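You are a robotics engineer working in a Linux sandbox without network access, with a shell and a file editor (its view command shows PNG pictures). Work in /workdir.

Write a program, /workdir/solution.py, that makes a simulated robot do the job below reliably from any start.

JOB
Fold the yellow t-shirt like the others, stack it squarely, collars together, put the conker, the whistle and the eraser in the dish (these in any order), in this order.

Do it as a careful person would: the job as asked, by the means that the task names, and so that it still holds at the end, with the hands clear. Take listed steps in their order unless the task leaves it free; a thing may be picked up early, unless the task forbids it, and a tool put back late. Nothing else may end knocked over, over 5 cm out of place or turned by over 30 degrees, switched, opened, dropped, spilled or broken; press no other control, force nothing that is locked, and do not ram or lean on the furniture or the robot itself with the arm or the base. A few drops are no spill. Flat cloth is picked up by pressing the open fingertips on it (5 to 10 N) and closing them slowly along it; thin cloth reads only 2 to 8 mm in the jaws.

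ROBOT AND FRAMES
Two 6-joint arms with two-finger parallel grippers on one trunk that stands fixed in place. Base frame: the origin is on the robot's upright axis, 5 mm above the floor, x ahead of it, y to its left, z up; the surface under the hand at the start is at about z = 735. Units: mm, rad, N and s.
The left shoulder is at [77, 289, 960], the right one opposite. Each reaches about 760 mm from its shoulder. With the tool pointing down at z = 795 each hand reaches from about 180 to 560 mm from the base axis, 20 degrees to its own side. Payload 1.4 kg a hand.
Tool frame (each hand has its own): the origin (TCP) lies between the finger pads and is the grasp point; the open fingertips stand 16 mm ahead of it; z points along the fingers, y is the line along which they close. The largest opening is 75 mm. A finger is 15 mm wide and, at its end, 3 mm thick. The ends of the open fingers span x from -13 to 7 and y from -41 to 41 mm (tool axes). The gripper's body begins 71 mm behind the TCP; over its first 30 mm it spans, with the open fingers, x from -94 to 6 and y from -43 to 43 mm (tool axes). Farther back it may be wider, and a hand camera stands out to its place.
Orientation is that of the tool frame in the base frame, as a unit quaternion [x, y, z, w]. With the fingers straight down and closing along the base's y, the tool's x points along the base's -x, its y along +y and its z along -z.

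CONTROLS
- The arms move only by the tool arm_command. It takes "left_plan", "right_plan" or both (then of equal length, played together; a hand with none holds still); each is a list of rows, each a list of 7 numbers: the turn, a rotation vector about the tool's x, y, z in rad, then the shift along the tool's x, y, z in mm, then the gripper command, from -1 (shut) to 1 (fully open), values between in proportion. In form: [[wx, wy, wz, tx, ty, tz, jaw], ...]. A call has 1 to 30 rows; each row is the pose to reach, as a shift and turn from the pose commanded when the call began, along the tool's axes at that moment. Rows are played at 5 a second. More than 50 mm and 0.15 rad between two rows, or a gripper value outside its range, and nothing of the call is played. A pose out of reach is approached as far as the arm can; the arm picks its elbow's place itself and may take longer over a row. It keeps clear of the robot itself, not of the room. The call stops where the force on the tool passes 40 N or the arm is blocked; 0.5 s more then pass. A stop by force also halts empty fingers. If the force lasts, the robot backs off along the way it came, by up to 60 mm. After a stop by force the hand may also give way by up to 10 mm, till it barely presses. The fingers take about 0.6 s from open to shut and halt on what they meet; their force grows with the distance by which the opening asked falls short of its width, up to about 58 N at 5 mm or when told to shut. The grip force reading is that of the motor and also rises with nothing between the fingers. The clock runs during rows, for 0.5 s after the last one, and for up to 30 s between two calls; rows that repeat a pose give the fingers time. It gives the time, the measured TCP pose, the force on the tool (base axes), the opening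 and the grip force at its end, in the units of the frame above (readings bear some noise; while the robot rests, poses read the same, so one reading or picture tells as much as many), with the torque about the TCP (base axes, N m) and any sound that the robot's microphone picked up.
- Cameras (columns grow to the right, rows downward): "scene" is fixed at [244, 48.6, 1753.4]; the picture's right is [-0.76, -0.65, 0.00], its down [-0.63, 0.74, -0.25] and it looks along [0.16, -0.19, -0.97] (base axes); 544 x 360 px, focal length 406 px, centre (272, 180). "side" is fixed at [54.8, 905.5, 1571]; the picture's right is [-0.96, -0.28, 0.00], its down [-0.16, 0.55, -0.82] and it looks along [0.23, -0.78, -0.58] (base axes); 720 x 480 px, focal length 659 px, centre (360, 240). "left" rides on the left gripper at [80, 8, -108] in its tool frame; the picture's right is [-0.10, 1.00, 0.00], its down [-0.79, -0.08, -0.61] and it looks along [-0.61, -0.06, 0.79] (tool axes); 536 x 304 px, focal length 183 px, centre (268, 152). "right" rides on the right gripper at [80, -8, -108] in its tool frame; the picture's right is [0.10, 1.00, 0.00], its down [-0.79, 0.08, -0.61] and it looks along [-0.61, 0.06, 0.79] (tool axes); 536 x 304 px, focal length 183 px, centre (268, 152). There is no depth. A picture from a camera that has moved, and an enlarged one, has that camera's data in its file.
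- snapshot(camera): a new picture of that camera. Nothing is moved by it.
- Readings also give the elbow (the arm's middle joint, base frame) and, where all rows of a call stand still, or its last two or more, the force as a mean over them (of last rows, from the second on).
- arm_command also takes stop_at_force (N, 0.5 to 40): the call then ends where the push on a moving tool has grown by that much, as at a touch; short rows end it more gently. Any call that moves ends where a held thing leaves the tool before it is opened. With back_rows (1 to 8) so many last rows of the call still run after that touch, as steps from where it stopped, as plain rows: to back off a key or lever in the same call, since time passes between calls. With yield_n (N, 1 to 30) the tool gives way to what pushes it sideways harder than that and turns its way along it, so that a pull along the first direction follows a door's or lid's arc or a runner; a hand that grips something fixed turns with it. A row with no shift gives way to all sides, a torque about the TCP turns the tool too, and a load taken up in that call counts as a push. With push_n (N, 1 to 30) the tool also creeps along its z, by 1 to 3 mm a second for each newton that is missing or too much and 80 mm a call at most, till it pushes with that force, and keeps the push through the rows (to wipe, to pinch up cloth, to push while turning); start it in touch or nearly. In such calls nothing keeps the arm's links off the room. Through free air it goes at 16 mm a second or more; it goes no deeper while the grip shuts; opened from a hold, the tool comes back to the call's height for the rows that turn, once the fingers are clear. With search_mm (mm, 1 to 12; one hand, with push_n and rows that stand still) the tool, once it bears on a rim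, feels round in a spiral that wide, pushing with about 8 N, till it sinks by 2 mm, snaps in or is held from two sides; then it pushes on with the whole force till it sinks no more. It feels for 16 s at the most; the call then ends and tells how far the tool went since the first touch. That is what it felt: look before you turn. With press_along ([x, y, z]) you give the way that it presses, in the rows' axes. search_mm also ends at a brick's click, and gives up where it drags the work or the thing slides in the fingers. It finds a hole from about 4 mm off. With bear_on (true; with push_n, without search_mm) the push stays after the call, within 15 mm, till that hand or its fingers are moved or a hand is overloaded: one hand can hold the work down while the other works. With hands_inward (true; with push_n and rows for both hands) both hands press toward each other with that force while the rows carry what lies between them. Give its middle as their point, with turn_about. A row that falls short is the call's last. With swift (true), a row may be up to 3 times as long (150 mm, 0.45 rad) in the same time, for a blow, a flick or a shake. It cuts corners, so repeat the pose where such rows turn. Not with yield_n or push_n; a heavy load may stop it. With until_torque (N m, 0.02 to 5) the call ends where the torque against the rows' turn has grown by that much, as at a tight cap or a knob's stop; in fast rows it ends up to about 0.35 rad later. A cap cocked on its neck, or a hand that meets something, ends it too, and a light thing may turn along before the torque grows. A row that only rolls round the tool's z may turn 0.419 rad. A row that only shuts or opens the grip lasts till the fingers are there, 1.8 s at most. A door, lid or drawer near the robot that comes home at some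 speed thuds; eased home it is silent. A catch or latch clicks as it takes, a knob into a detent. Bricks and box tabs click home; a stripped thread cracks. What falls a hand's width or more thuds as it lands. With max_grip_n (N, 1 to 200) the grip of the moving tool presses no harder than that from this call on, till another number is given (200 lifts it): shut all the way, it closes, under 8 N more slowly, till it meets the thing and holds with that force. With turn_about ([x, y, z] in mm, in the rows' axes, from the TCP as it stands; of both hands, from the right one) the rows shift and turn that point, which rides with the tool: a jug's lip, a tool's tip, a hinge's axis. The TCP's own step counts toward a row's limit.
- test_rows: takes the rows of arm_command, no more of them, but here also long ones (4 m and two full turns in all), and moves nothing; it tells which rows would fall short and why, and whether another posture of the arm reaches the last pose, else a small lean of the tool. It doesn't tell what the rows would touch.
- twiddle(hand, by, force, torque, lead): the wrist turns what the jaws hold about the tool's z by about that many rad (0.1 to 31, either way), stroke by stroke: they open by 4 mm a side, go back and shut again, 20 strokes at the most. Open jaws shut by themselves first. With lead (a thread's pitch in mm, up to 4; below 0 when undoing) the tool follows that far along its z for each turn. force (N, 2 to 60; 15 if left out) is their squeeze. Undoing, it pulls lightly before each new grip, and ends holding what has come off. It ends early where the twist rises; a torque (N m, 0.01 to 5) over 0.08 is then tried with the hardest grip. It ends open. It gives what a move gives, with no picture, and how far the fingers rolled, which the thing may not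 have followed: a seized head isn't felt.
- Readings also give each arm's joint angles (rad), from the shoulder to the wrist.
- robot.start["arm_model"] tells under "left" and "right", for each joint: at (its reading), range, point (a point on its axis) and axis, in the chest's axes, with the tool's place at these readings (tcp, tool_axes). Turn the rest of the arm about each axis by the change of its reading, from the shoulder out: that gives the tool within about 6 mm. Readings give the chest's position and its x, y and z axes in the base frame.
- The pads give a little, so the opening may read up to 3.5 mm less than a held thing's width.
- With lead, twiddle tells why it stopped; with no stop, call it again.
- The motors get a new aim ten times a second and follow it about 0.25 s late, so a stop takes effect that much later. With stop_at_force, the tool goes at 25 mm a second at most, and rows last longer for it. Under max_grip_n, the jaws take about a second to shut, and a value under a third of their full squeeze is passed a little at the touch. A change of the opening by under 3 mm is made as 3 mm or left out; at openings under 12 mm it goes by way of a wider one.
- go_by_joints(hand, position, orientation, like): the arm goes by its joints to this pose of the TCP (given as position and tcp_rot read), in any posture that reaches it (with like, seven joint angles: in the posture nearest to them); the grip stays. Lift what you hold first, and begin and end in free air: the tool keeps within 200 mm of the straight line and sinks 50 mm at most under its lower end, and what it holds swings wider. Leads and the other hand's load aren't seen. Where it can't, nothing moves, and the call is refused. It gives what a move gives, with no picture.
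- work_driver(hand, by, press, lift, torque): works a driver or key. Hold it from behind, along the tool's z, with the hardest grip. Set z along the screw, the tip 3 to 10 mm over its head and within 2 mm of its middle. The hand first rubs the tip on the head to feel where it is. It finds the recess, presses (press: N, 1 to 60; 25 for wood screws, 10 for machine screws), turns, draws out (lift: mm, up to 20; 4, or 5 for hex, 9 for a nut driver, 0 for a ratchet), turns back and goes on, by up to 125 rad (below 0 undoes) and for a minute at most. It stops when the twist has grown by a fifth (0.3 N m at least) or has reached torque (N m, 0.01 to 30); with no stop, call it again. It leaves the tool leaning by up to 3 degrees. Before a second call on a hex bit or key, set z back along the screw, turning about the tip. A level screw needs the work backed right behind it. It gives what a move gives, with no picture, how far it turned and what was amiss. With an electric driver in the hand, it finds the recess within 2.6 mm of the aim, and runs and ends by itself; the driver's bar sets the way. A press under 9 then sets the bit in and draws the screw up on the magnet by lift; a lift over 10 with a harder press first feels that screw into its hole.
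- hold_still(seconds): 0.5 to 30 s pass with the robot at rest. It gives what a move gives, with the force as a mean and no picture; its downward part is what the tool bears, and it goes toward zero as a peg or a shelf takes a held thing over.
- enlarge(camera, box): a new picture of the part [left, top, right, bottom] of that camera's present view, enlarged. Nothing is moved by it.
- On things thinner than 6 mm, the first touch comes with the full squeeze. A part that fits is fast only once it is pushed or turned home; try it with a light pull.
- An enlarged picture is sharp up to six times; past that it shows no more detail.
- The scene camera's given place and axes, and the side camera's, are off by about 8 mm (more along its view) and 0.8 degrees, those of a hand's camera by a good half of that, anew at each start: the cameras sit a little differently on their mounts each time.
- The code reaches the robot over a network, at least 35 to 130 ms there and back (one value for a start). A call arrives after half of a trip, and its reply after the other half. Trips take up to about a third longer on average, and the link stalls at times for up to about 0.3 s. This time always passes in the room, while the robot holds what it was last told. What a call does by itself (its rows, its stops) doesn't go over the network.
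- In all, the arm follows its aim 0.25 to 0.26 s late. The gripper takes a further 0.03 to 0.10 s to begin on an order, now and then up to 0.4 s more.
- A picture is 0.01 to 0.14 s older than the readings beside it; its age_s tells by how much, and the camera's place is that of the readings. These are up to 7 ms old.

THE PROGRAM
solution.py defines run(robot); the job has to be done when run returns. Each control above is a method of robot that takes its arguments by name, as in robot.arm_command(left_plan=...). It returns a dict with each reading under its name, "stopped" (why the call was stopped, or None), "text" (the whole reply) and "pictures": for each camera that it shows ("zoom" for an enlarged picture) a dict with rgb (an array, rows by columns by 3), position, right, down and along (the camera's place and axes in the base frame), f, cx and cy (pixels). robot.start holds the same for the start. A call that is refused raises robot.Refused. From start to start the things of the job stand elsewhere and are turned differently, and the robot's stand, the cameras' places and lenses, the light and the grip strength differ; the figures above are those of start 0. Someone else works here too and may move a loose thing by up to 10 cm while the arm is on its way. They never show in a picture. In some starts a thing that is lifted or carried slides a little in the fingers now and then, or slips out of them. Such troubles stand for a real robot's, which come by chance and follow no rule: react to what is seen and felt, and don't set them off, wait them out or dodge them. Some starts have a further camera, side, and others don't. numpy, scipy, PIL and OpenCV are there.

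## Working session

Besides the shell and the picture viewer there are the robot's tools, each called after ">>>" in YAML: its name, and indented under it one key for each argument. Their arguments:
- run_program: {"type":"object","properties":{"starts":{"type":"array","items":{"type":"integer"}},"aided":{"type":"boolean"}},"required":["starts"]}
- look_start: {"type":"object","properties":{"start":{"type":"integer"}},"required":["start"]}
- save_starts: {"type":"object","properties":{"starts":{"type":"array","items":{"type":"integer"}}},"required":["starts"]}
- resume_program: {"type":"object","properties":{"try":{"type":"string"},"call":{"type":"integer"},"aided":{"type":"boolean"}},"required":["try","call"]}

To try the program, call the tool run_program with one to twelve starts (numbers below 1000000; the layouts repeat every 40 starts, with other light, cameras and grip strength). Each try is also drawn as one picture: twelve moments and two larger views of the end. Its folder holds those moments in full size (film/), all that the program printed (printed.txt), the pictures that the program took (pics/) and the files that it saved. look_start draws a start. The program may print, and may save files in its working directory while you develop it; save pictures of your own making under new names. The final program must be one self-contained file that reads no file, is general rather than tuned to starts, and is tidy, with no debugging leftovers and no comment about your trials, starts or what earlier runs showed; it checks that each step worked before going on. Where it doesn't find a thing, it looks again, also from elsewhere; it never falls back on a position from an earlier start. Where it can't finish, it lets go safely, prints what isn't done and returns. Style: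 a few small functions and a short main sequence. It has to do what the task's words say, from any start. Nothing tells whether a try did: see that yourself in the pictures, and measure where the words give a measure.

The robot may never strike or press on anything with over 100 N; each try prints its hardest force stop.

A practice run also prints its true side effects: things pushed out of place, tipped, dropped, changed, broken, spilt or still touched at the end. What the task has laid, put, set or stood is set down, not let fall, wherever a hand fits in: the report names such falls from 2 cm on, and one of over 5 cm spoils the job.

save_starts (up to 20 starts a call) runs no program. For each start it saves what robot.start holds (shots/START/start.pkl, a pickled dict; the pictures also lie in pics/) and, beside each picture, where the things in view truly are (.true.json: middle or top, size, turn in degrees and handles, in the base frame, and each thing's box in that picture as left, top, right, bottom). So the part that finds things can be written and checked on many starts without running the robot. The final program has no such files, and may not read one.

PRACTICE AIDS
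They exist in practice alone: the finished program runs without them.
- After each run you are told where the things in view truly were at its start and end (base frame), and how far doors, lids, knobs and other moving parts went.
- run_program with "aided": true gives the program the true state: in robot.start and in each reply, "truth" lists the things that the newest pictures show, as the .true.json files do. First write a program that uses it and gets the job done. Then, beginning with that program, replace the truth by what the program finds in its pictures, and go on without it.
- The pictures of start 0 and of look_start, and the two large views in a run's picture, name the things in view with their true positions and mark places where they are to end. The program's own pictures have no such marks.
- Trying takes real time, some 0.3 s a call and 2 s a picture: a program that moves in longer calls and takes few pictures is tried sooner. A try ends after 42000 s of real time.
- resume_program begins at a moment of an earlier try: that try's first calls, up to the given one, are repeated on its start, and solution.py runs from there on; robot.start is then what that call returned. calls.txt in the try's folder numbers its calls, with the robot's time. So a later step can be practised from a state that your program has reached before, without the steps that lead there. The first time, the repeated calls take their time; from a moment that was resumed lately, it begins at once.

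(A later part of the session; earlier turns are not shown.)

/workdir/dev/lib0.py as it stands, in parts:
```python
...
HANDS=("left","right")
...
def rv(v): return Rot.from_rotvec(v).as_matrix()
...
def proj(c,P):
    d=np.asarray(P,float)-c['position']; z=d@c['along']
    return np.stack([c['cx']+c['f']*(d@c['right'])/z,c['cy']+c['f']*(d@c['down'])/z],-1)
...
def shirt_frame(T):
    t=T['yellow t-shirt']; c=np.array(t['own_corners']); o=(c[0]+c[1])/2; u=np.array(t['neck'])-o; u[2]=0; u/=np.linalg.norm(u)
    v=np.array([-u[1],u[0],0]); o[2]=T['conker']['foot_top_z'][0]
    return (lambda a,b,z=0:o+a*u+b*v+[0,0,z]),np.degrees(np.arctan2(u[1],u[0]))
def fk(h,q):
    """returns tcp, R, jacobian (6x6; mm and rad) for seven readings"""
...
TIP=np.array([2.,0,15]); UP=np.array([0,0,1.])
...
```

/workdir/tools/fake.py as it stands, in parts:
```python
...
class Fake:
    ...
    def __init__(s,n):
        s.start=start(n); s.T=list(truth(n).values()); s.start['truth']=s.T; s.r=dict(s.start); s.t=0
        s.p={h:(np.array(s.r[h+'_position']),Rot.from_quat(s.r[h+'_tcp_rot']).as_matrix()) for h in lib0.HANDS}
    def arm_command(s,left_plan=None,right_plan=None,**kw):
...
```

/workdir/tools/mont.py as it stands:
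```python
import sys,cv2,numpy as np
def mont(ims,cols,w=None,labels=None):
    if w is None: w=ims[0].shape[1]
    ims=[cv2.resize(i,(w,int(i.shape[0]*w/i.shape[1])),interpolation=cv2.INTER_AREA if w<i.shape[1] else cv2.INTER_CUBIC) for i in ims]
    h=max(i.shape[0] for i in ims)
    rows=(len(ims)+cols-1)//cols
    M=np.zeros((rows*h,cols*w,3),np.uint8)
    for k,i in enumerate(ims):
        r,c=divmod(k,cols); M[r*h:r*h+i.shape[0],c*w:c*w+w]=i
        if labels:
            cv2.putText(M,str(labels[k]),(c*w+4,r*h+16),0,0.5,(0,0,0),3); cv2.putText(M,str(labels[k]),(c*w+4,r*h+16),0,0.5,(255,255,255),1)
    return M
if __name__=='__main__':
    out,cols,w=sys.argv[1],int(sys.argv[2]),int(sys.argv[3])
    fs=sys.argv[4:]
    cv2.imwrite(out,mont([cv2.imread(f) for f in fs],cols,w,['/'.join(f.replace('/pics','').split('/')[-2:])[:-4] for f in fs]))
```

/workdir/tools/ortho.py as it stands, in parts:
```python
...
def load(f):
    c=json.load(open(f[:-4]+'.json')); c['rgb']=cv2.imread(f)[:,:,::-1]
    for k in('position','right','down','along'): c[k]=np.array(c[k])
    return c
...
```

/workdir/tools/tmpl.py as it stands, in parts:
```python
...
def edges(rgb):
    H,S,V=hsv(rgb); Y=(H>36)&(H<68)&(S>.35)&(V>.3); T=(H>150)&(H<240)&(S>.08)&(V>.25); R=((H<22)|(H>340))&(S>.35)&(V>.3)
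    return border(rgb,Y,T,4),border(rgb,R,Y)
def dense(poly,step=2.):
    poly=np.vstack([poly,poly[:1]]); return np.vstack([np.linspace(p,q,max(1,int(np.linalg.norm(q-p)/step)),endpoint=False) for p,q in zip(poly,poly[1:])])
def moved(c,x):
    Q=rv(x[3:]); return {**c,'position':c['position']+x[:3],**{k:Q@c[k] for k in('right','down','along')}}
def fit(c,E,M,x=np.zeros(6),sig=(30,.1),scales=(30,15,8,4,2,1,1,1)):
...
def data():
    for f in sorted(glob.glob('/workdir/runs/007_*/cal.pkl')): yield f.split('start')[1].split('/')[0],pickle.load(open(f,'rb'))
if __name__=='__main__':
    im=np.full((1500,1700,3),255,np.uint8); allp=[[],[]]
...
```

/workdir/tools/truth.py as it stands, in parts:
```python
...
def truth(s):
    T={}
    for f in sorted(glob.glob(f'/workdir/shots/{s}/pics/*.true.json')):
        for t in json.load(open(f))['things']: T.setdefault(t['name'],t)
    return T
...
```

View /workdir/view/a.png

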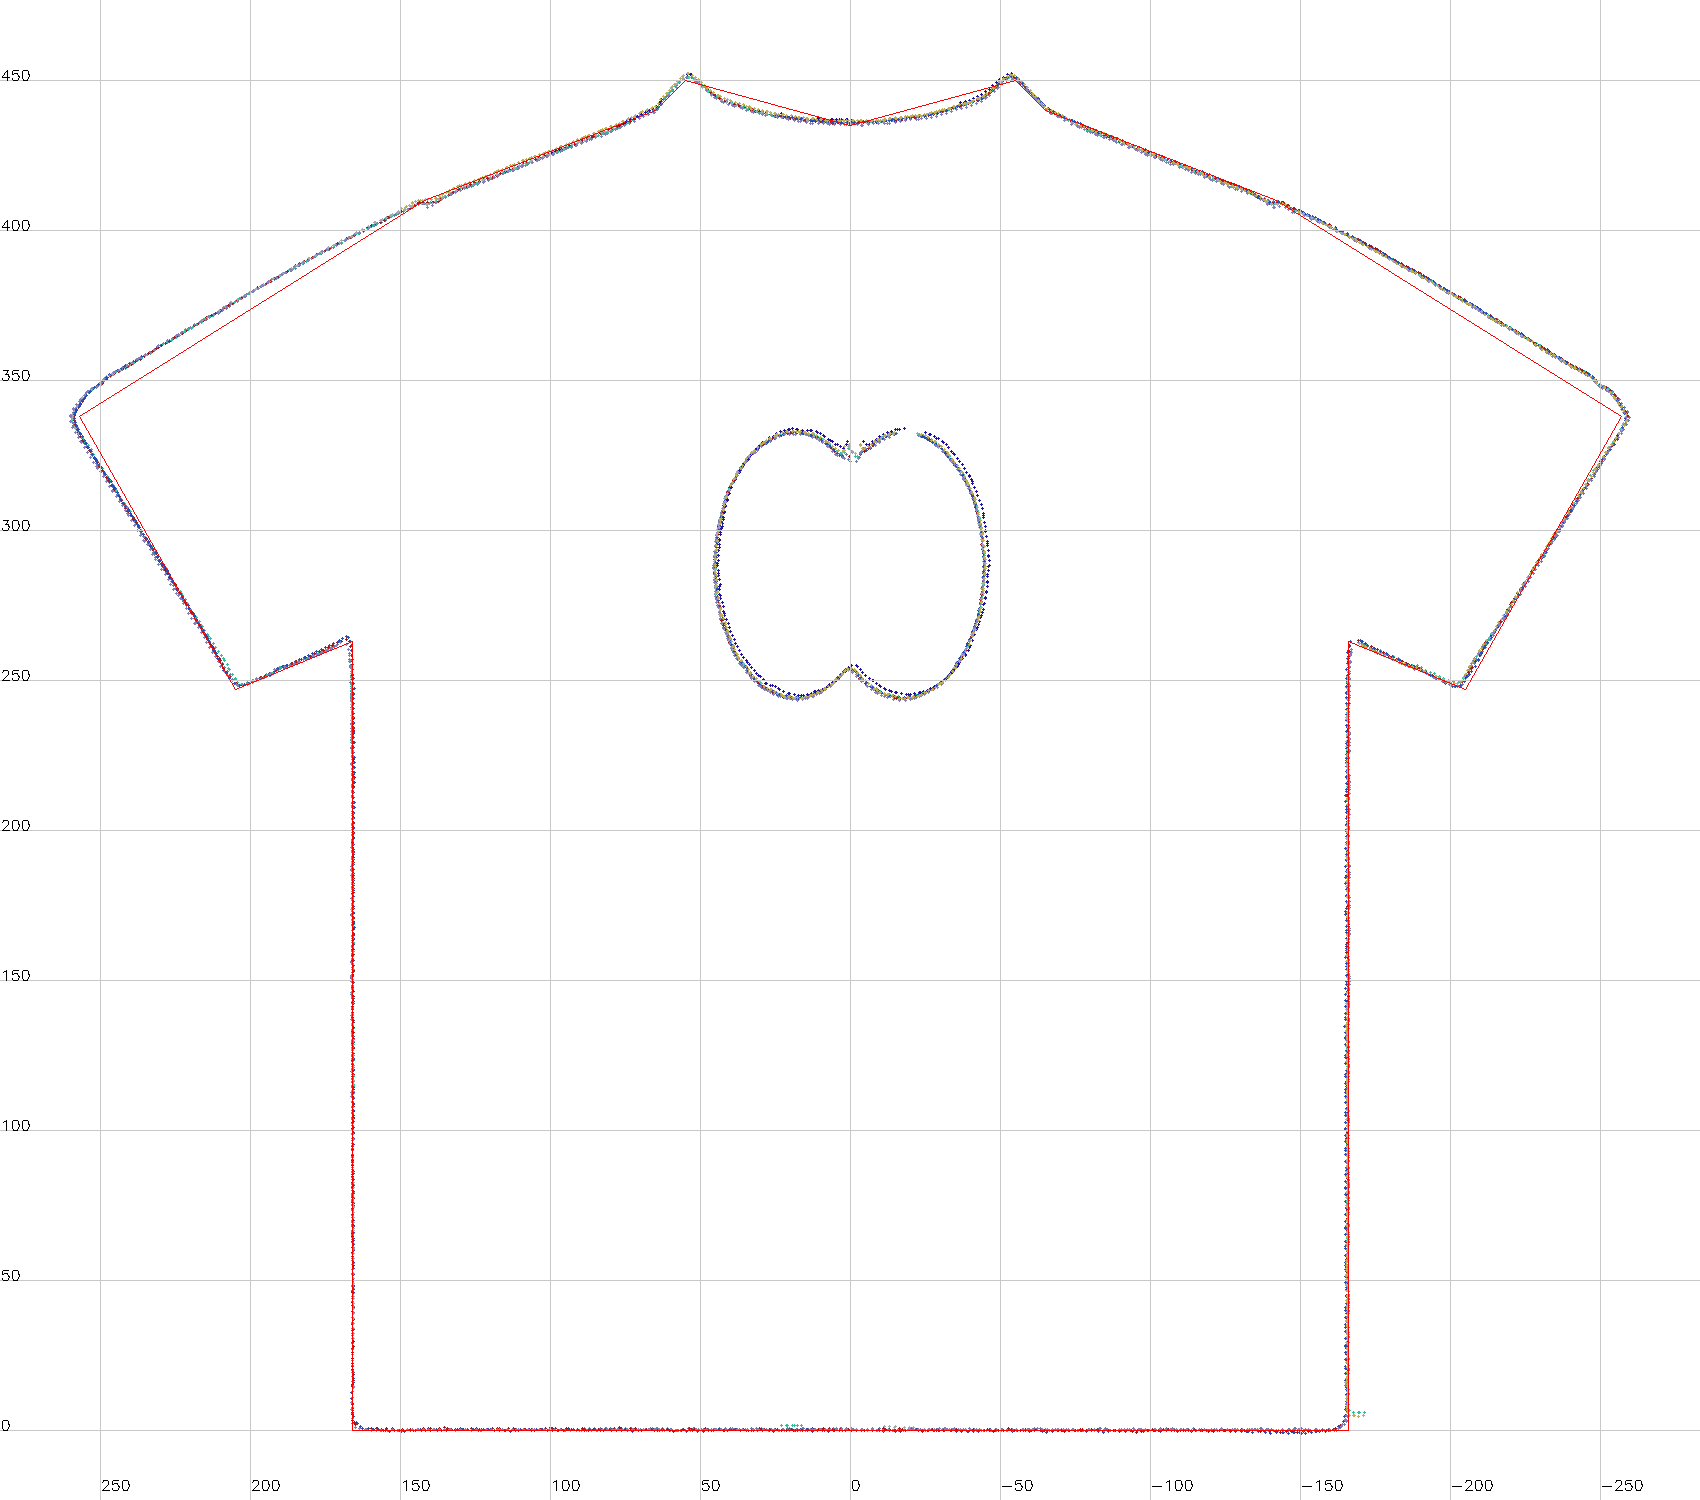

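```bash
cd /workdir; cat > tools/cal1.py <<'E'
from tmpl import *
HALF=np.array([(-.5,166.5),(264,167),(247.5,204),(337,260),(347,254),(400,163),(409,143),(440,65),(453,54),(443,45),(438,30),(436,10)],float)
OUT=np.vstack([HALF,HALF[::-1]*[1,-1]])
t=np.radians(np.arange(-130,131,10)); A=np.c_[289+44.7*np.sin(t),18+27*np.cos(t)]; APPLE=np.vstack([A,A[::-1]*[1,-1]])
def model(d):
    P,yaw=shirt_frame(d['T']); o=P(0,0,0); u=P(1,0,0)-o; v=P(0,1,0)-o
    return [o+dense(OUT,1)@[u,v]+2.5*UP,o+dense(APPLE,1)@[u,v]+3.5*UP],o[2]
if __name__=='__main__':
  out={}
  for s,d in data():
    M,z=model(d); out[s]=[]
    for r in d['rec']:
        h=r['h']; c=r['pic']; E=edges(c['rgb'])
        try: x,C,res,corr=fit(c,E,M)
        except Exception as e: continue
        p=np.array(r['r'][h+'_position']); R=Rot.from_quat(r['r'][h+'_tcp_rot']).as_matrix(); tip=p+R@TIP
        tt=c['position']+x[:3]+rv(x[3:])@(tip-c['position'])
        out[s].append(dict(r,x=x,C=C,res=res,corr=corr,z=z))
        if s in('0','3') and r['tag'] in('air','hover','touch-12','touch-24'): print(s,h[0],r['tag'][:8].ljust(8),tip.astype(int),'dtip',tt-tip,'rot',np.degrees(x[3:]),'tool',np.degrees(R.T@x[3:]),'sd %.1f'%np.sqrt(np.diag(C))[:3].max(),len(res),'%.2f'%np.median(abs(res)))
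  pickle.dump(out,open('/tmp/cal1.pkl','wb'))
E
cd tools; time python3 cal1.py
```

```text
0 l air      [543 203 939] dtip [ 1.1 -1.6  3. ] rot [ 4.  -1.3 -2.2] tool [-3.1 -1.2  3.4] sd 1.6 879 0.22
0 l air      [395 228 879] dtip [ 4.7 -3.3  2.7] rot [ 2.6 -1.5 -4.6] tool [-3.7 -1.5  3.7] sd 1.8 800 0.13
0 l air      [521 104 890] dtip [ 3.3 -2.7  5.7] rot [ 3.7 -2.  -1.9] tool [-3.3  0.   3.2] sd 1.6 825 0.23
0 l air      [562 297 890] dtip [ 1.8 -4.4  4.6] rot [ 3.7  0.3 -2.7] tool [-2.2 -1.5  3.8] sd 1.5 775 0.21
0 l air      [651  91 839] dtip [-5.1 -6.9  3.4] rot [ 4.8 -2.7  1.1] tool [-4.3 -1.9  3.1] sd 5.6 552 0.22
0 l air      [609  94 793] dtip [ 1.7 -3.4  4. ] rot [ 4.3 -1.4 -1. ] tool [-2.6 -1.4  3.6] sd 0.9 939 0.30
0 l air      [504 208 786] dtip [ 1.6 -3.9  2.9] rot [ 3.8 -1.4 -2.5] tool [-2.2  2.6  3.3] sd 1.0 906 0.21
0 l air      [507 206 799] dtip [ 4.4 -5.1  3.7] rot [ 3.3 -0.9 -3.6] tool [-3.2 -0.8  3.6] sd 0.8 980 0.32
0 l air      [503 205 788] dtip [ 2.7 -3.5  0.1] rot [ 3.4 -0.8 -3.9] tool [-1.  -3.4  3.9] sd 1.0 699 0.18
0 l air      [374 132 789] dtip [ 5.7 -3.2  4.7] rot [ 2.8 -2.2 -3.5] tool [-3.6  0.5  3.4] sd 1.1 854 0.14
0 l air      [555  -1 820] dtip [-1.2 -4.3  0.4] rot [ 3.4 -4.3 -0.4] tool [-3.6 -2.   3.6] sd 4.9 456 0.18
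0 l air      [541 203 941] dtip [ 0.7 -2.7  3.2] rot [ 4.1 -1.4 -2.3] tool [-3.1 -1.2  3.6] sd 1.6 893 0.22
0 l hover    [455 436 767] dtip [ 1.8 -4.7  3.5] rot [ 2.9  0.4 -3.6] tool [-2.9  0.4  3.6] sd 2.0 600 0.11
0 l touch-12 [456 436 735] dtip [ 1.7 -5.1  2.9] rot [ 2.8  0.2 -3.4] tool [-2.8  0.2  3.5] sd 3.1 409 0.06
0 l touch-24 [455 436 734] dtip [ 1.4 -4.5  4.5] rot [ 3.   0.3 -3.4] tool [-3.   0.3  3.4] sd 2.7 414 0.07
0 l hover    [503 430 765] dtip [ 22.7  -6.  -15.5] rot [-5.5  0.7 -1.1] tool [ 5.1  1.7 -1.7] sd 3.4 289 0.41
0 l touch-12 [503 430 738] dtip [ 23.2 -10.  -11.3] rot [-2.8 -0.7 -0.8] tool [ 2.9 -0.2 -0.8] sd 8.2 236 0.21
0 l touch-24 [503 430 737] dtip [ 22.6 -10.  -10.2] rot [-2.8 -0.5 -0.8] tool [ 2.9 -0.  -0.7] sd 8.0 245 0.21
0 r air      [346 -24 936] dtip [-5.9  9.9  1.5] rot [ 4.3 -0.2 -5.6] tool [-0.9 -3.2  6.2] sd 2.6 656 0.10
0 r air      [348 -23 856] dtip [-7.  10.3 -4.2] rot [ 3.4 -0.9 -6.2] tool [ 0.6 -3.5  6.2] sd 2.3 526 0.17
0 r air      [320  34 830] dtip [-8.9 10.8  1.5] rot [ 2.7  1.3 -5.3] tool [ 1.4 -2.7  5.3] sd 3.7 516 0.13
0 r air      [302 125 789] dtip [-12.1   7.2  10.9] rot [ 3.6  3.6 -3.4] tool [-1.3 -2.2  5.6] sd 18.6 319 0.07
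0 r air      [326  77 787] dtip [-10.8   7.   10.4] rot [ 6.5  2.6 -2.8] tool [-3.5 -1.1  6.6] sd 10.2 332 0.17
0 r air      [472  13 798] dtip [ 0.2 14.5  3.5] rot [ 4.6 -0.1 -4.6] tool [ 0.5 -3.3  5.6] sd 2.8 595 0.15
0 r air      [465  -8 828] dtip [-5.7 10.4  3.5] rot [ 2.7  1.2 -4.1] tool [ 1.4 -2.5  4.2] sd 1.2 698 0.19
0 r air      [ 384 -102  835] dtip [ 0.5  6.8 -3.6] rot [ 2.8 -2.2 -5.9] tool [-2.7 -2.3  5.9] sd 3.1 677 0.12
0 r air      [ 386 -106  833] dtip [-3.9  5.2 -3.6] rot [ 2.7 -1.8 -6.1] tool [ 0.2 -3.3  6.1] sd 8.1 257 0.08
0 r air      [ 383 -108  831] dtip [-6.7  6.  -7. ] rot [ 3.1 -2.  -6.3] tool [ 3.3 -1.8  6.3] sd 2.2 681 0.18
0 r air      [347 -16 936] dtip [-8.3 12.1  1.7] rot [ 4.4 -0.  -5.1] tool [-1.1 -3.2  5.8] sd 2.7 658 0.11
0 r hover    [460  24 769] dtip [-3.2 12.   0.9] rot [ 4.6 -0.3 -4.8] tool [-0.7 -3.4  5.6] sd 1.2 747 0.19
0 r touch-12 [461  25 732] dtip [ 4.6 16.9 -2.3] rot [ 4.5 -0.8 -5.9] tool [ 0.2 -3.7  6.5] sd 3.9 436 0.11
0 r touch-24 [461  25 732] dtip [ 4.9 17.  -2.3] rot [ 4.4 -0.8 -5.9] tool [ 0.3 -3.7  6.5] sd 3.9 453 0.11
0 r hover    [459  25 768] dtip [-4.7 12.5  2.6] rot [ 3.8  0.6 -4.4] tool [ 0.8 -3.4  4.8] sd 0.9 980 0.30
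0 r touch-12 [459  26 731] dtip [-13.7   1.4   8.3] rot [ 2.3  1.7 -2.7] tool [-0.6 -1.6  3.6] sd 2.2 264 0.40
0 r touch-24 [459  26 731] dtip [-13.7   0.8   8.7] rot [ 2.6  1.7 -2.6] tool [-0.7 -1.8  3.5] sd 2.4 273 0.45
3 l air      [566 247 946] dtip [ 3.2 -2.8 -4.9] rot [ 3.3  2.  -2.5] tool [-2.1  2.1  3.5] sd 1.6 797 0.23
3 l air      [417 258 888] dtip [ 3.9 -1.7 -1. ] rot [ 1.5  1.5 -3.8] tool [-2.2  1.5  3.4] sd 3.6 516 0.05
3 l air      [555 152 898] dtip [ 3.  -2.4 -4.3] rot [ 3.9  1.4 -2.4] tool [-1.8  3.1  3.2] sd 1.3 856 0.25
3 l air      [571 344 900] dtip [ 4.7 -4.4 -2.9] rot [ 2.1  3.2 -3.3] tool [-2.   1.8  4.3] sd 1.4 784 0.21
3 l air      [686 150 846] dtip [ 3.7 -6.4 -8.3] rot [5.6 1.3 0.6] tool [-4.   2.2  3.5] sd 4.6 449 0.22
3 l air      [635 150 781] dtip [ 7.6 -0.3 -7.6] rot [ 4.3  2.4 -1.2] tool [-2.6  2.4  3.7] sd 0.4 942 0.25
3 l air      [524 247 792] dtip [-0.6 -7.1 -3.6] rot [ 3.2  1.3 -2.8] tool [0.4 3.5 2.8] sd 0.9 735 0.23
3 l air      [532 247 807] dtip [ 4.5 -2.9 -2.3] rot [ 2.3  2.3 -3.2] tool [-2.   2.4  3.3] sd 0.7 1040 0.29
3 l air      [526 246 795] dtip [ 4.1 -0.1 -4.9] rot [ 1.5  2.2 -4.3] tool [-2.8 -0.2  4.3] sd 0.9 714 0.19
3 l air      [405 157 799] dtip [ 3.5 -0.4 -1.8] rot [ 2.8  1.3 -3.5] tool [-1.1  2.9  3.5] sd 1.8 677 0.12
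3 l air      [604  43 830] dtip [  4.7  -3.4 -12.1] rot [ 4.2 -1.2 -1.1] tool [-2.5  1.1  3.6] sd 4.8 386 0.13
3 l air      [563 244 946] dtip [ 2.8 -5.4 -4.9] rot [ 3.3  2.  -2.8] tool [-2.   2.2  3.7] sd 1.6 808 0.23
3 l hover    [448 466 776] dtip [ 2.6 -9.4  1. ] rot [ 1.   2.5 -3.3] tool [-1.   2.5  3.3] sd 2.5 499 0.21
3 l touch-12 [449 467 744] dtip [  4.4 -10.4  -0.4] rot [ 0.8  2.5 -3.6] tool [-0.8  2.5  3.6] sd 2.6 404 0.10
3 l touch-24 [449 467 743] dtip [  4.4 -10.1   0.5] rot [ 0.8  2.5 -3.6] tool [-0.8  2.5  3.5] sd 2.5 404 0.11
3 l hover    [499 467 777] dtip [ 5.3 -9.7 -6.6] rot [ 1.9  2.9 -2.3] tool [-0.9  2.5  3.2] sd 2.0 461 0.07
3 l touch-12 [499 468 751] dtip [ 5.5 -9.9 -5.2] rot [ 2.   2.9 -2.2] tool [-1.   2.4  3.2] sd 2.1 391 0.06
3 l touch-24 [499 468 750] dtip [ 5.5 -9.7 -3.8] rot [ 2.1  2.8 -2.2] tool [-1.1  2.3  3.2] sd 2.3 364 0.06
3 r air      [402   3 946] dtip [ 5.   2.3 -9.3] rot [-1.9 -1.7  3.5] tool [ 1.1  0.  -4.2] sd 2.0 801 0.10
3 r air      [402   3 868] dtip [  4.8   3.2 -11.9] rot [-1.1 -1.8  3.6] tool [ 1.4  0.4 -3.9] sd 2.2 640 0.15
3 r air      [363  53 836] dtip [  5.1   6.9 -12.2] rot [-1.  -3.3  3.2] tool [ 1.3  1.  -4.3] sd 1.1 992 0.13
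3 r air      [338 140 802] dtip [ 5.5  6.  -9.6] rot [-1.9 -3.3  2.8] tool [ 1.   0.7 -4.6] sd 2.2 774 0.10
3 r air      [363  92 792] dtip [  7.5   2.3 -11.7] rot [-2.9 -1.7  3.1] tool [ 0.7 -0.  -4.5] sd 1.6 575 0.16
3 r air      [518  48 810] dtip [ 8.5  7.1 -9.3] rot [-2.7 -2.5  3. ] tool [ 0.8  0.1 -4.7] sd 1.1 991 0.12
3 r air      [517  31 852] dtip [  5.5  11.6 -10.1] rot [-1.3 -3.7  2.9] tool [ 1.1  0.6 -4.7] sd 1.0 978 0.14
3 r air      [446 -72 847] dtip [ -0.6   2.9 -12.6] rot [-0.4 -0.8  4. ] tool [ 0.4 -0.7 -4. ] sd 3.2 781 0.12
3 r air      [445 -77 842] dtip [  5.2   0.5 -12.5] rot [-0.4 -0.8  3.9] tool [ 0.9  0.  -3.9] sd 5.5 357 0.10
3 r air      [445 -79 837] dtip [  4.9   5.2 -13.6] rot [-0.2 -1.4  3.9] tool [ 1.1  0.9 -3.8] sd 2.1 655 0.20
3 r air      [398   9 947] dtip [ 2.5  5.3 -9.7] rot [-1.7 -1.7  3.9] tool [ 0.9  0.  -4.5] sd 2.1 795 0.11
3 r hover    [504  61 779] dtip [  6.8   5.3 -11.9] rot [-2.1 -2.   3.7] tool [ 1.   0.1 -4.5] sd 1.0 987 0.13
3 r touch-12 [505  62 747] dtip [  9.6   7.2 -12.4] rot [-1.9 -2.   3.7] tool [ 0.8 -0.1 -4.6] sd 1.4 624 0.20
3 r touch-24 [505  62 746] dtip [ 10.    7.4 -11.8] rot [-1.8 -2.   3.8] tool [ 0.8 -0.2 -4.6] sd 1.4 634 0.20
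3 r hover    [507  63 784] dtip [  7.6   9.4 -10.6] rot [-1.6 -3.1  3.2] tool [ 1.2  0.4 -4.6] sd 1.2 1143 0.14
3 r touch-12 [504  62 747] dtip [ 10.   14.4 -12.2] rot [-1.9 -3.4  2.4] tool [ 2.   0.6 -4.1] sd 2.0 556 0.15
3 r touch-24 [504  62 746] dtip [ 10.1  14.8 -11.8] rot [-1.8 -3.4  2.4] tool [ 2.   0.5 -4.1] sd 2.1 541 0.17
real	0m20.468s
user	0m18.324s
sys	0m2.673s
```

```bash
cd /workdir/tools; cat > cal2.py <<'E'
from cal1 import *
from mont import mont
D=pickle.load(open('/tmp/cal1.pkl','rb')); ims=[]
def campose(r,x):
    h=r['h']; q=np.array(r['r'][h+'_joint angles']); p,R,J=fk(h,q); d=J@x[:6]; c=r['pic']
    w=d[3:]+R@x[6:9]; return np.r_[d[:3]+np.cross(w,c['position']-p)+R@x[9:12],w]
if __name__=='__main__':
 X={}
 for s,rec in D.items():
  for h in HANDS:
    R=[r for r in rec if r['h']==h and r['tag'] in('air','start') and np.sqrt(np.diag(r['C']))[:3].max()<3.5 and np.median(abs(r['res']))<.35]
    def f(x,sj): return np.concatenate([np.linalg.solve(np.linalg.cholesky(r['C']+np.diag([.5]*3+[.002]*3)**2),campose(r,x)-r['x']) for r in R]+[x[:6]/sj,x[6:9]/.1,x[9:]/10])
    for sj in(1e-5,.01):
        x=least_squares(f,np.zeros(12),args=(sj,),x_scale=[.01]*9+[1]*3,loss='soft_l1').x; e=np.array([campose(r,x)-r['x'] for r in R])
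        print(s,h[0],len(R),np.degrees(x[:6]),np.degrees(x[6:9]),x[9:],'res',e[:,:3].std(0),np.degrees(e[:,3:]).std(0),'chi %.2f'%np.mean(f(x,sj)**2))
    X[s,h]=x
    im=np.max([r['pic']['rgb'] for r in rec if r['h']==h and r['tag']=='air'],0); c=R[1]['pic']; p=np.array(R[1]['r'][h+'_position']); Q=Rot.from_quat(R[1]['r'][h+'_tcp_rot']).as_matrix()
    im=cv2.resize(im,None,fx=3,fy=3)
    for t in([7,37.5,16],[7,-37.5,16],[-2,37.5,16],[-2,-37.5,16]): cv2.circle(im,tuple(np.int32(proj(c,p+Q@t)*3)),2,(255,0,0),-1)
    ims.append(im[300:600,540:1080,::-1])
 cv2.imwrite('/workdir/view/a.png',mont(ims[:12],4,480)); pickle.dump(X,open('/tmp/cal2.pkl','wb'))
E
python3 cal2.py
```

```text
0 l 11 [ 0. -0. -0. -0.  0. -0.] [-3.  -1.   3.6] [-3.2 -3.5 -3.1] res [4.1 2.6 3.2] [0.9 1.3 0.2] chi 14.62
0 l 11 [ 1.4  0.7 -1.5  0.5  3.3 -0. ] [-0.2 -0.2  2.3] [-0.3 -1.5 -2.6] res [1.4 1.9 1.1] [0.2 0.3 0.2] chi 3.11
0 r 7 [ 0. -0. -0. -0. -0.  0.] [-0.6 -3.   5.7] [-5.5  8.5  1.3] res [2.4 3.7 2.3] [0.9 1.5 0.3] chi 23.41
0 r 7 [ 0.2 -2.5  3.4 -4.1 -1.3  0. ] [ 0.  -0.4  6. ] [-0.5  3.2  6.8] res [2.2 2.7 2.9] [0.4 0.3 0.3] chi 4.07
10 l 11 [ 0. -0. -0. -0.  0. -0.] [-0.4 -2.1  2.4] [-3.4 -2.  -2.5] res [1.7 1.9 2.1] [1.  0.5 0.3] chi 8.57
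10 l 11 [ 0.4 -0.5  0.9 -1.9  0.6 -0. ] [ 0.  -0.5  2. ] [ 1.4 -0.6 -2.7] res [1.4 2.6 1.6] [0.4 0.3 0.2] chi 2.88
10 r 3 [-0.  0.  0.  0.  0. -0.] [1.2 2.1 0.6] [ 2.8 -3.5  7.6] res [0.9 1.9 2.9] [0.2 0.9 0.3] chi 5.66
10 r 3 [ 0.1  0.8 -0.1  0.2  0.9 -0. ] [-0.   1.4  0.4] [-3.9 -2.3  0.1] res [3.  1.9 3.5] [0.4 0.4 0.2] chi 2.98
11 l 11 [ 0.  0.  0.  0.  0. -0.] [-1.6  3.1  1.7] [-1.3 -3.9 -2.9] res [1.5 4.2 3.4] [1.  1.  0.3] chi 16.57
11 l 11 [ 0.7  2.2 -2.6  2.2  1.3 -0. ] [-0.4  1.   1.1] [-0.8 -3.6 -7.8] res [2.  2.9 1.1] [0.4 0.4 0.3] chi 5.62
11 r 5 [-0.  0.  0.  0.  0. -0.] [0.3 5.5 0.7] [19.1 -9.5  4.1] res [4.5 4.5 6.8] [1.6 2.7 0.3] chi 54.73
11 r 5 [-1.   0.8 -0.7  3.7  1.5 -0. ] [ 0.1  0.8 -1.3] [-0.9 -4.1  0.1] res [3.9 4.  4.9] [1.3 0.4 0.2] chi 8.73
13 l 11 [ 0. -0. -0. -0.  0.  0.] [-1.  -1.2 -0.8] [ 0.4 -2.3 -3.2] res [1.9 1.  1.9] [1.  0.5 0.3] chi 7.58
13 l 11 [ 0.2 -0.4  0.7 -1.5  1.1  0. ] [-0.   0.2 -1. ] [ 4.4 -3.7 -3.2] res [1.7 1.8 1.2] [0.3 0.3 0.3] chi 2.11Traceback (most recent call last):
  File "/workdir/tools/cal2.py", line 15, in <module>
    print(s,h[0],len(R),np.degrees(x[:6]),np.degrees(x[6:9]),x[9:],'res',e[:,:3].std(0),np.degrees(e[:,3:]).std(0),'chi %.2f'%np.mean(f(x,sj)**2))
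                                                                         ~^^^^^^
IndexError: too many indices for array: array is 1-dimensional, but 2 were indexed
```

View /workdir/view/a.png

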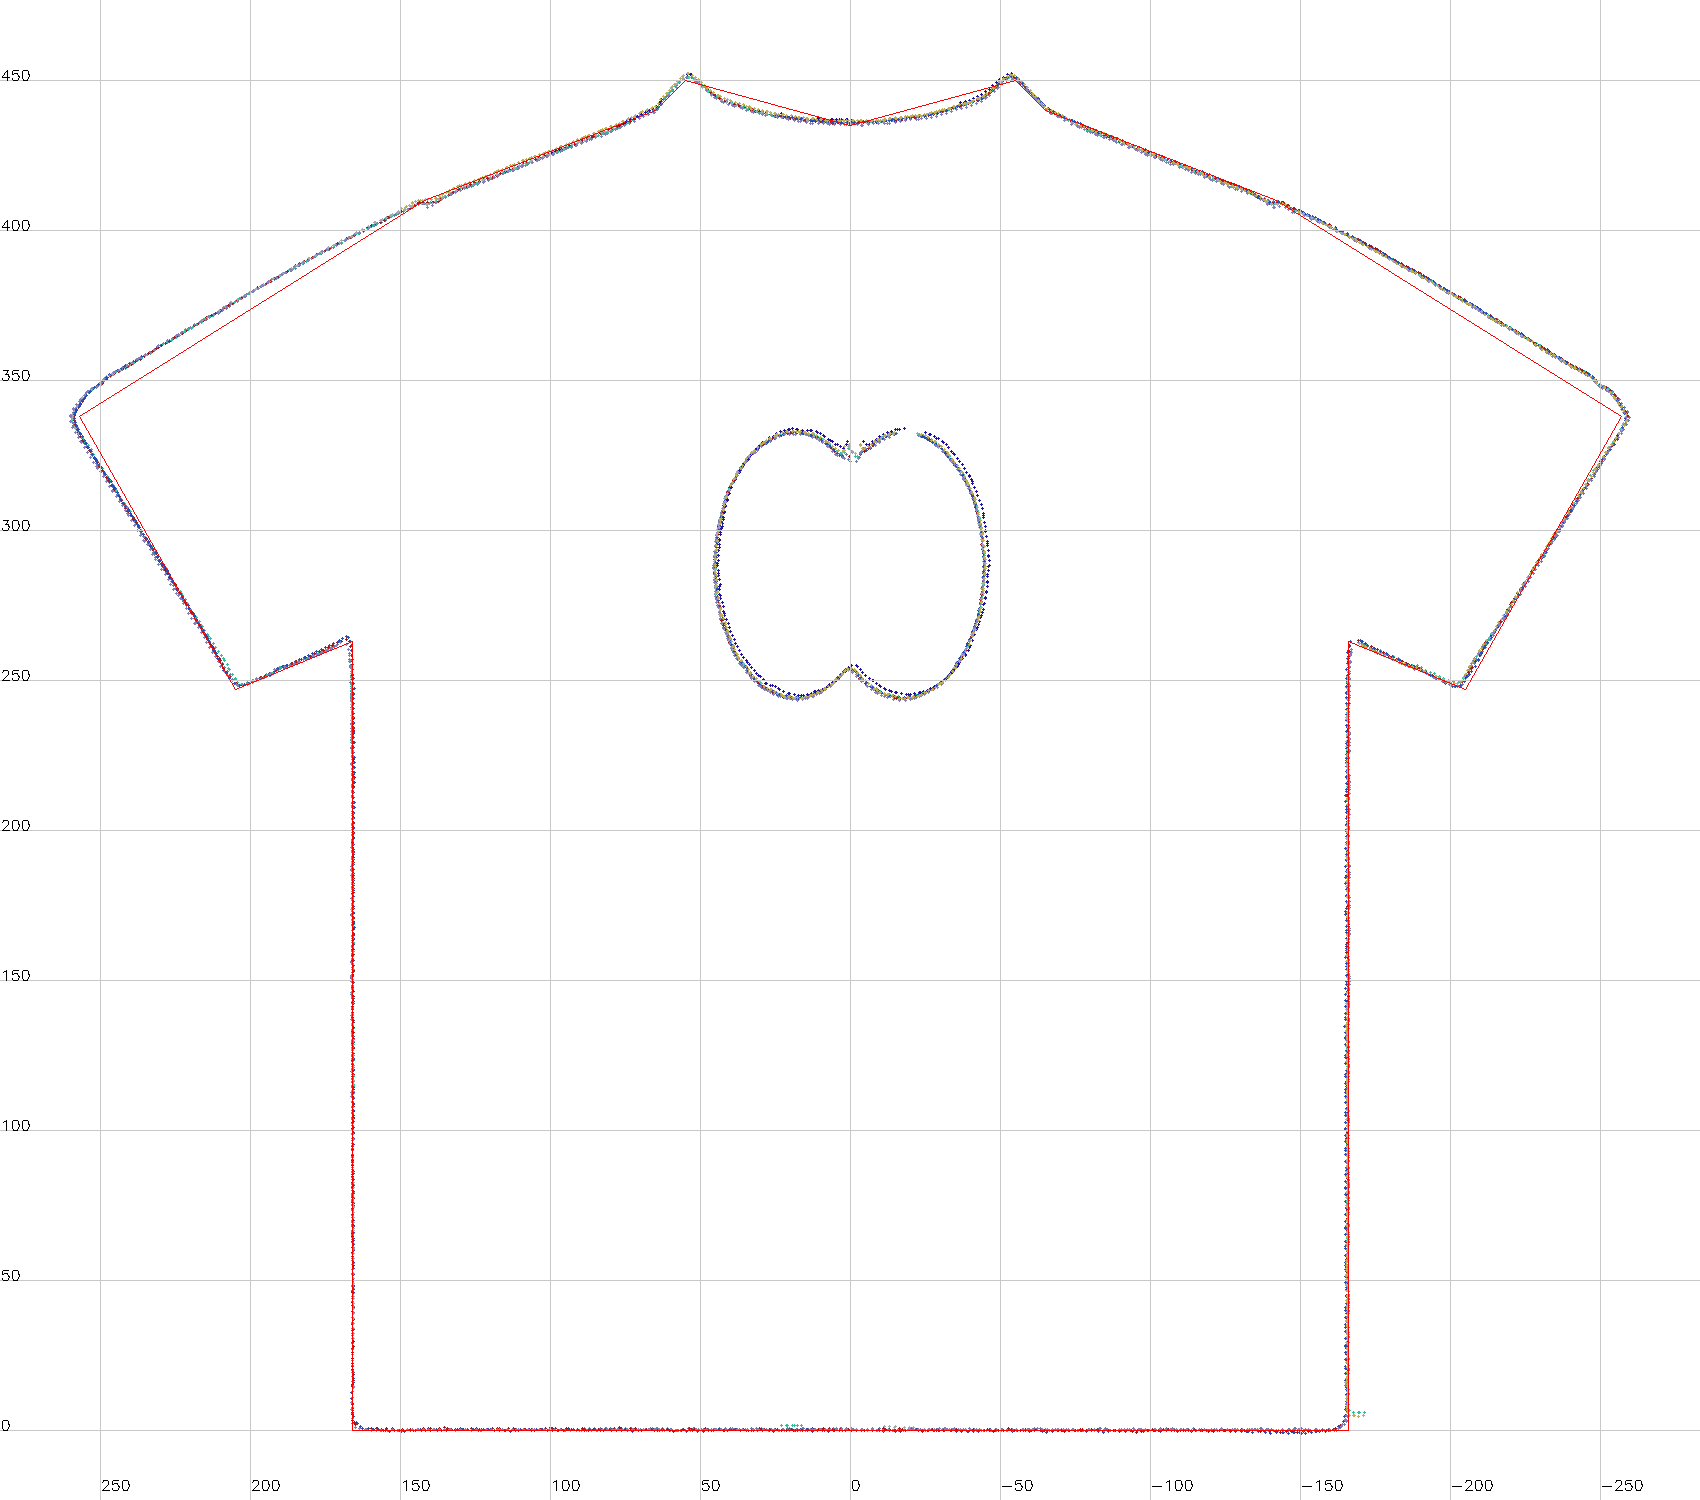

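```bash
cd /workdir/tools; cat > col.py <<'E'
from cal1 import *
from mont import mont
ims=[];L=[]
for s,d in data():
    R=[r for r in d['rec'] if r['tag']=='air']
    for k in(1,21): ims.append(R[k]['pic']['rgb'][:,:,::-1]); L.append(s)
cv2.imwrite('/workdir/view/a.png',mont(ims,4,480,L))
E
python3 col.py
```

```text
(no output)
```

View /workdir/view/a.png

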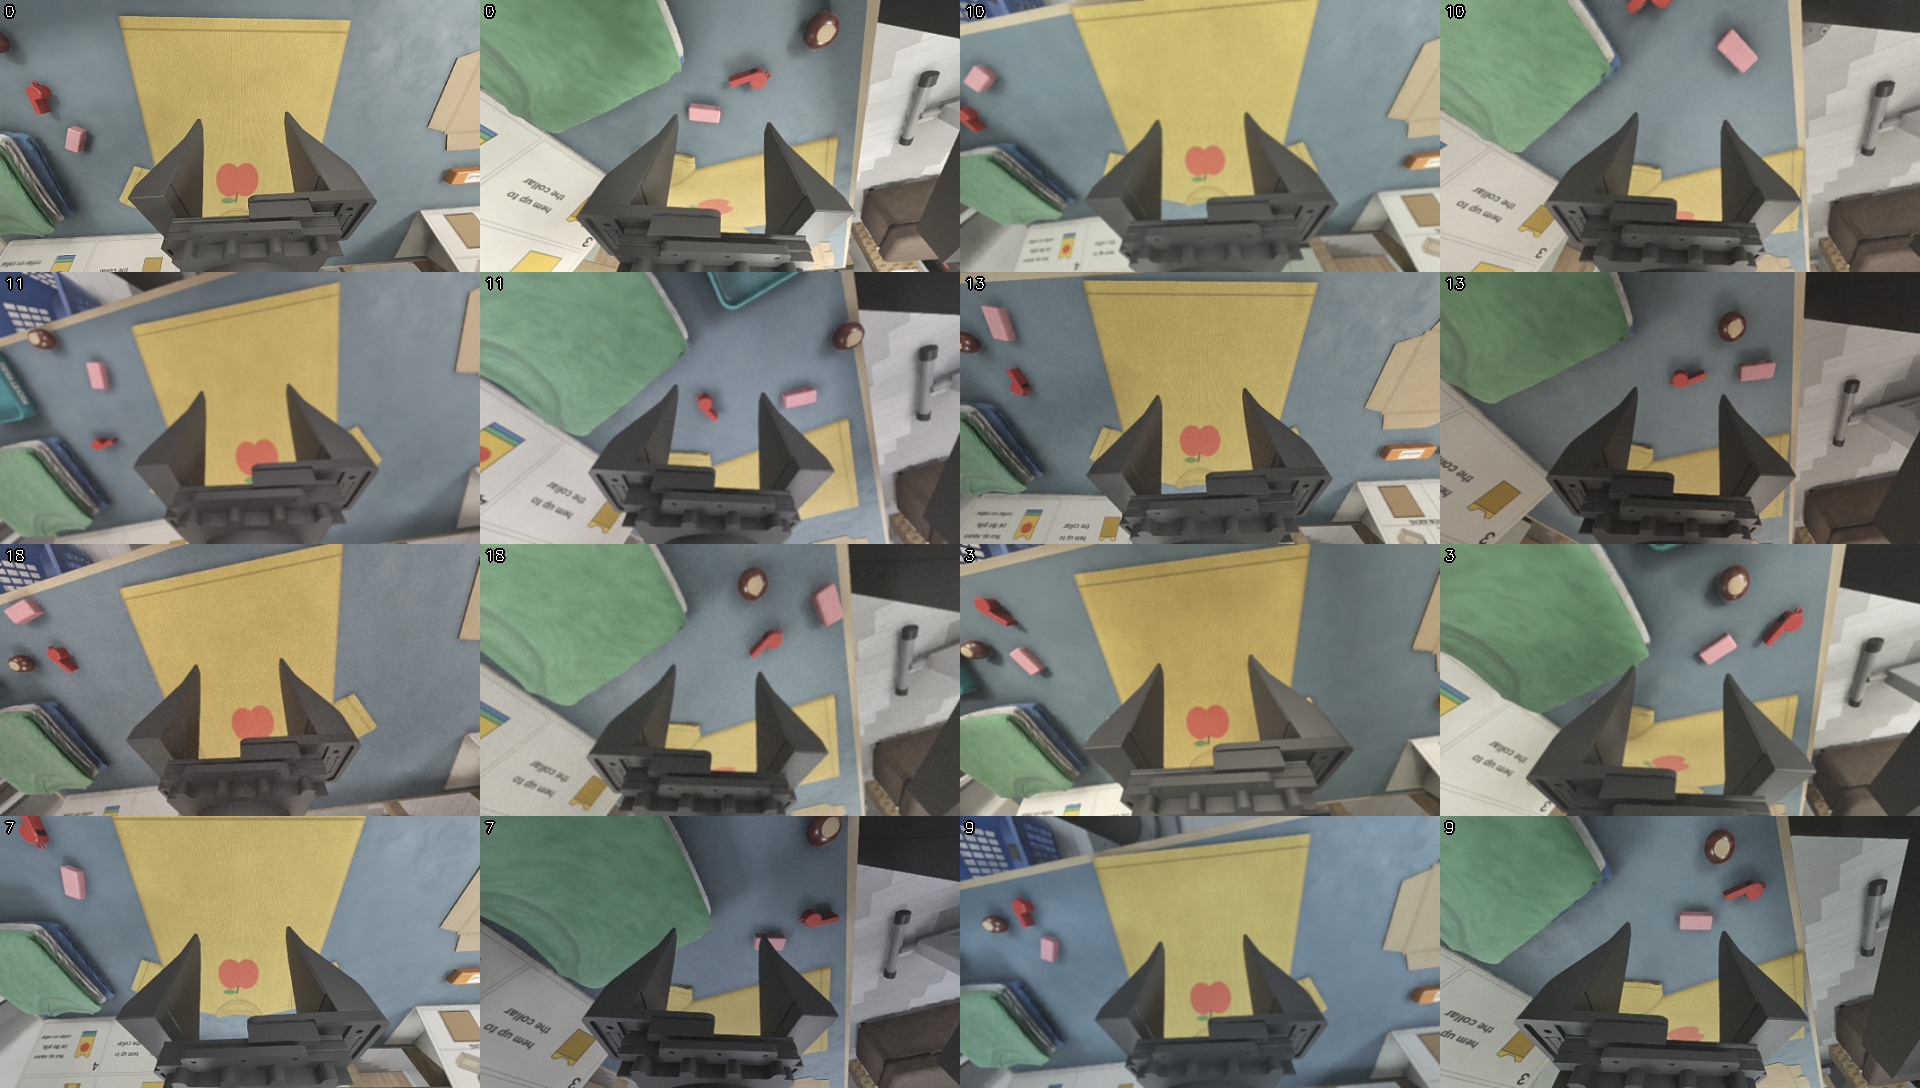

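```bash
cd /workdir/tools; cat > col.py <<'E'
from cal1 import *
import json,os
from ortho import load
st={}
def chroma(rgb):
    L=np.log(cv2.GaussianBlur(rgb.astype(np.float32),(0,0),0.7)+2); return np.dstack([L[...,0]-L[...,1],L[...,2]-L[...,1],L[...,1]])
plot=np.zeros((900,1800,3),np.uint8)
for f in sorted(glob.glob('/workdir/shots/*/pics/*.png')):
    c=load(f); T={t['name']:t for t in json.load(open(f[:-4]+'.true.json'))['things']}
    if 'yellow t-shirt' not in T: continue
    C=chroma(np.ascontiguousarray(c['rgb'])); l,t,r,b=np.maximum(T['yellow t-shirt']['box'],0); B=C[t:b,l:r].reshape(-1,3); Y=B[(B[:,1]<-.4)&(B[:,0]>-.1)&(B[:,0]<.35)]
    if len(Y)<500: continue
    y=np.median(Y,0); st.setdefault('y',[]).append(y); N=C-y+[.13,-.62,0]
    for n,tt in T.items():
        if 'box' not in tt or 'white' in n or 'blue' in n: continue
        l,t,r,b=np.maximum(tt['box'],0); B=N[t:b,l:r].reshape(-1,3); col=c['rgb'][t:b,l:r].reshape(-1,3)
        if not len(B): continue
        i=np.random.randint(len(B),size=min(len(B),500)); B=B[i]; col=col[i]
        plot[np.clip(np.int32(300-B[:,1]*500),0,899),np.clip(np.int32(400+B[:,0]*400),0,899)]=np.clip(col[:,::-1]*1.3,0,255)
        plot[np.clip(np.int32(200-B[:,2]*400),0,899),900+np.clip(np.int32(400+B[:,0]*400),0,899)]=np.clip(col[:,::-1]*1.3,0,255)
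np.set_printoptions(precision=2); y=np.array(st['y']); print(len(y),np.percentile(y,[0,5,50,95,100],axis=0))
for g in np.arange(-1.6,1.3,.2):
    for x0,y0,k in((0,300,500),(900,200,400)):
        if g>-1: cv2.putText(plot,'%.1f'%g,(x0+int(390+g*400),890),0,.4,(255,255,255)); plot[::6,x0+int(400+g*400)]=120
        yy=int(y0-g*k)
        if 0<yy<900: cv2.putText(plot,'%.1f'%g,(x0,yy),0,.4,(255,255,255)); plot[yy,x0:x0+900:6]=120
cv2.imwrite('/workdir/view/a.png',plot)
E
python3 col.py
```

```text
153 [[ 0.02 -0.55  4.73]
 [ 0.06 -0.51  5.  ]
 [ 0.1  -0.46  5.14]
 [ 0.15 -0.41  5.27]
 [ 0.17 -0.41  5.37]]
```

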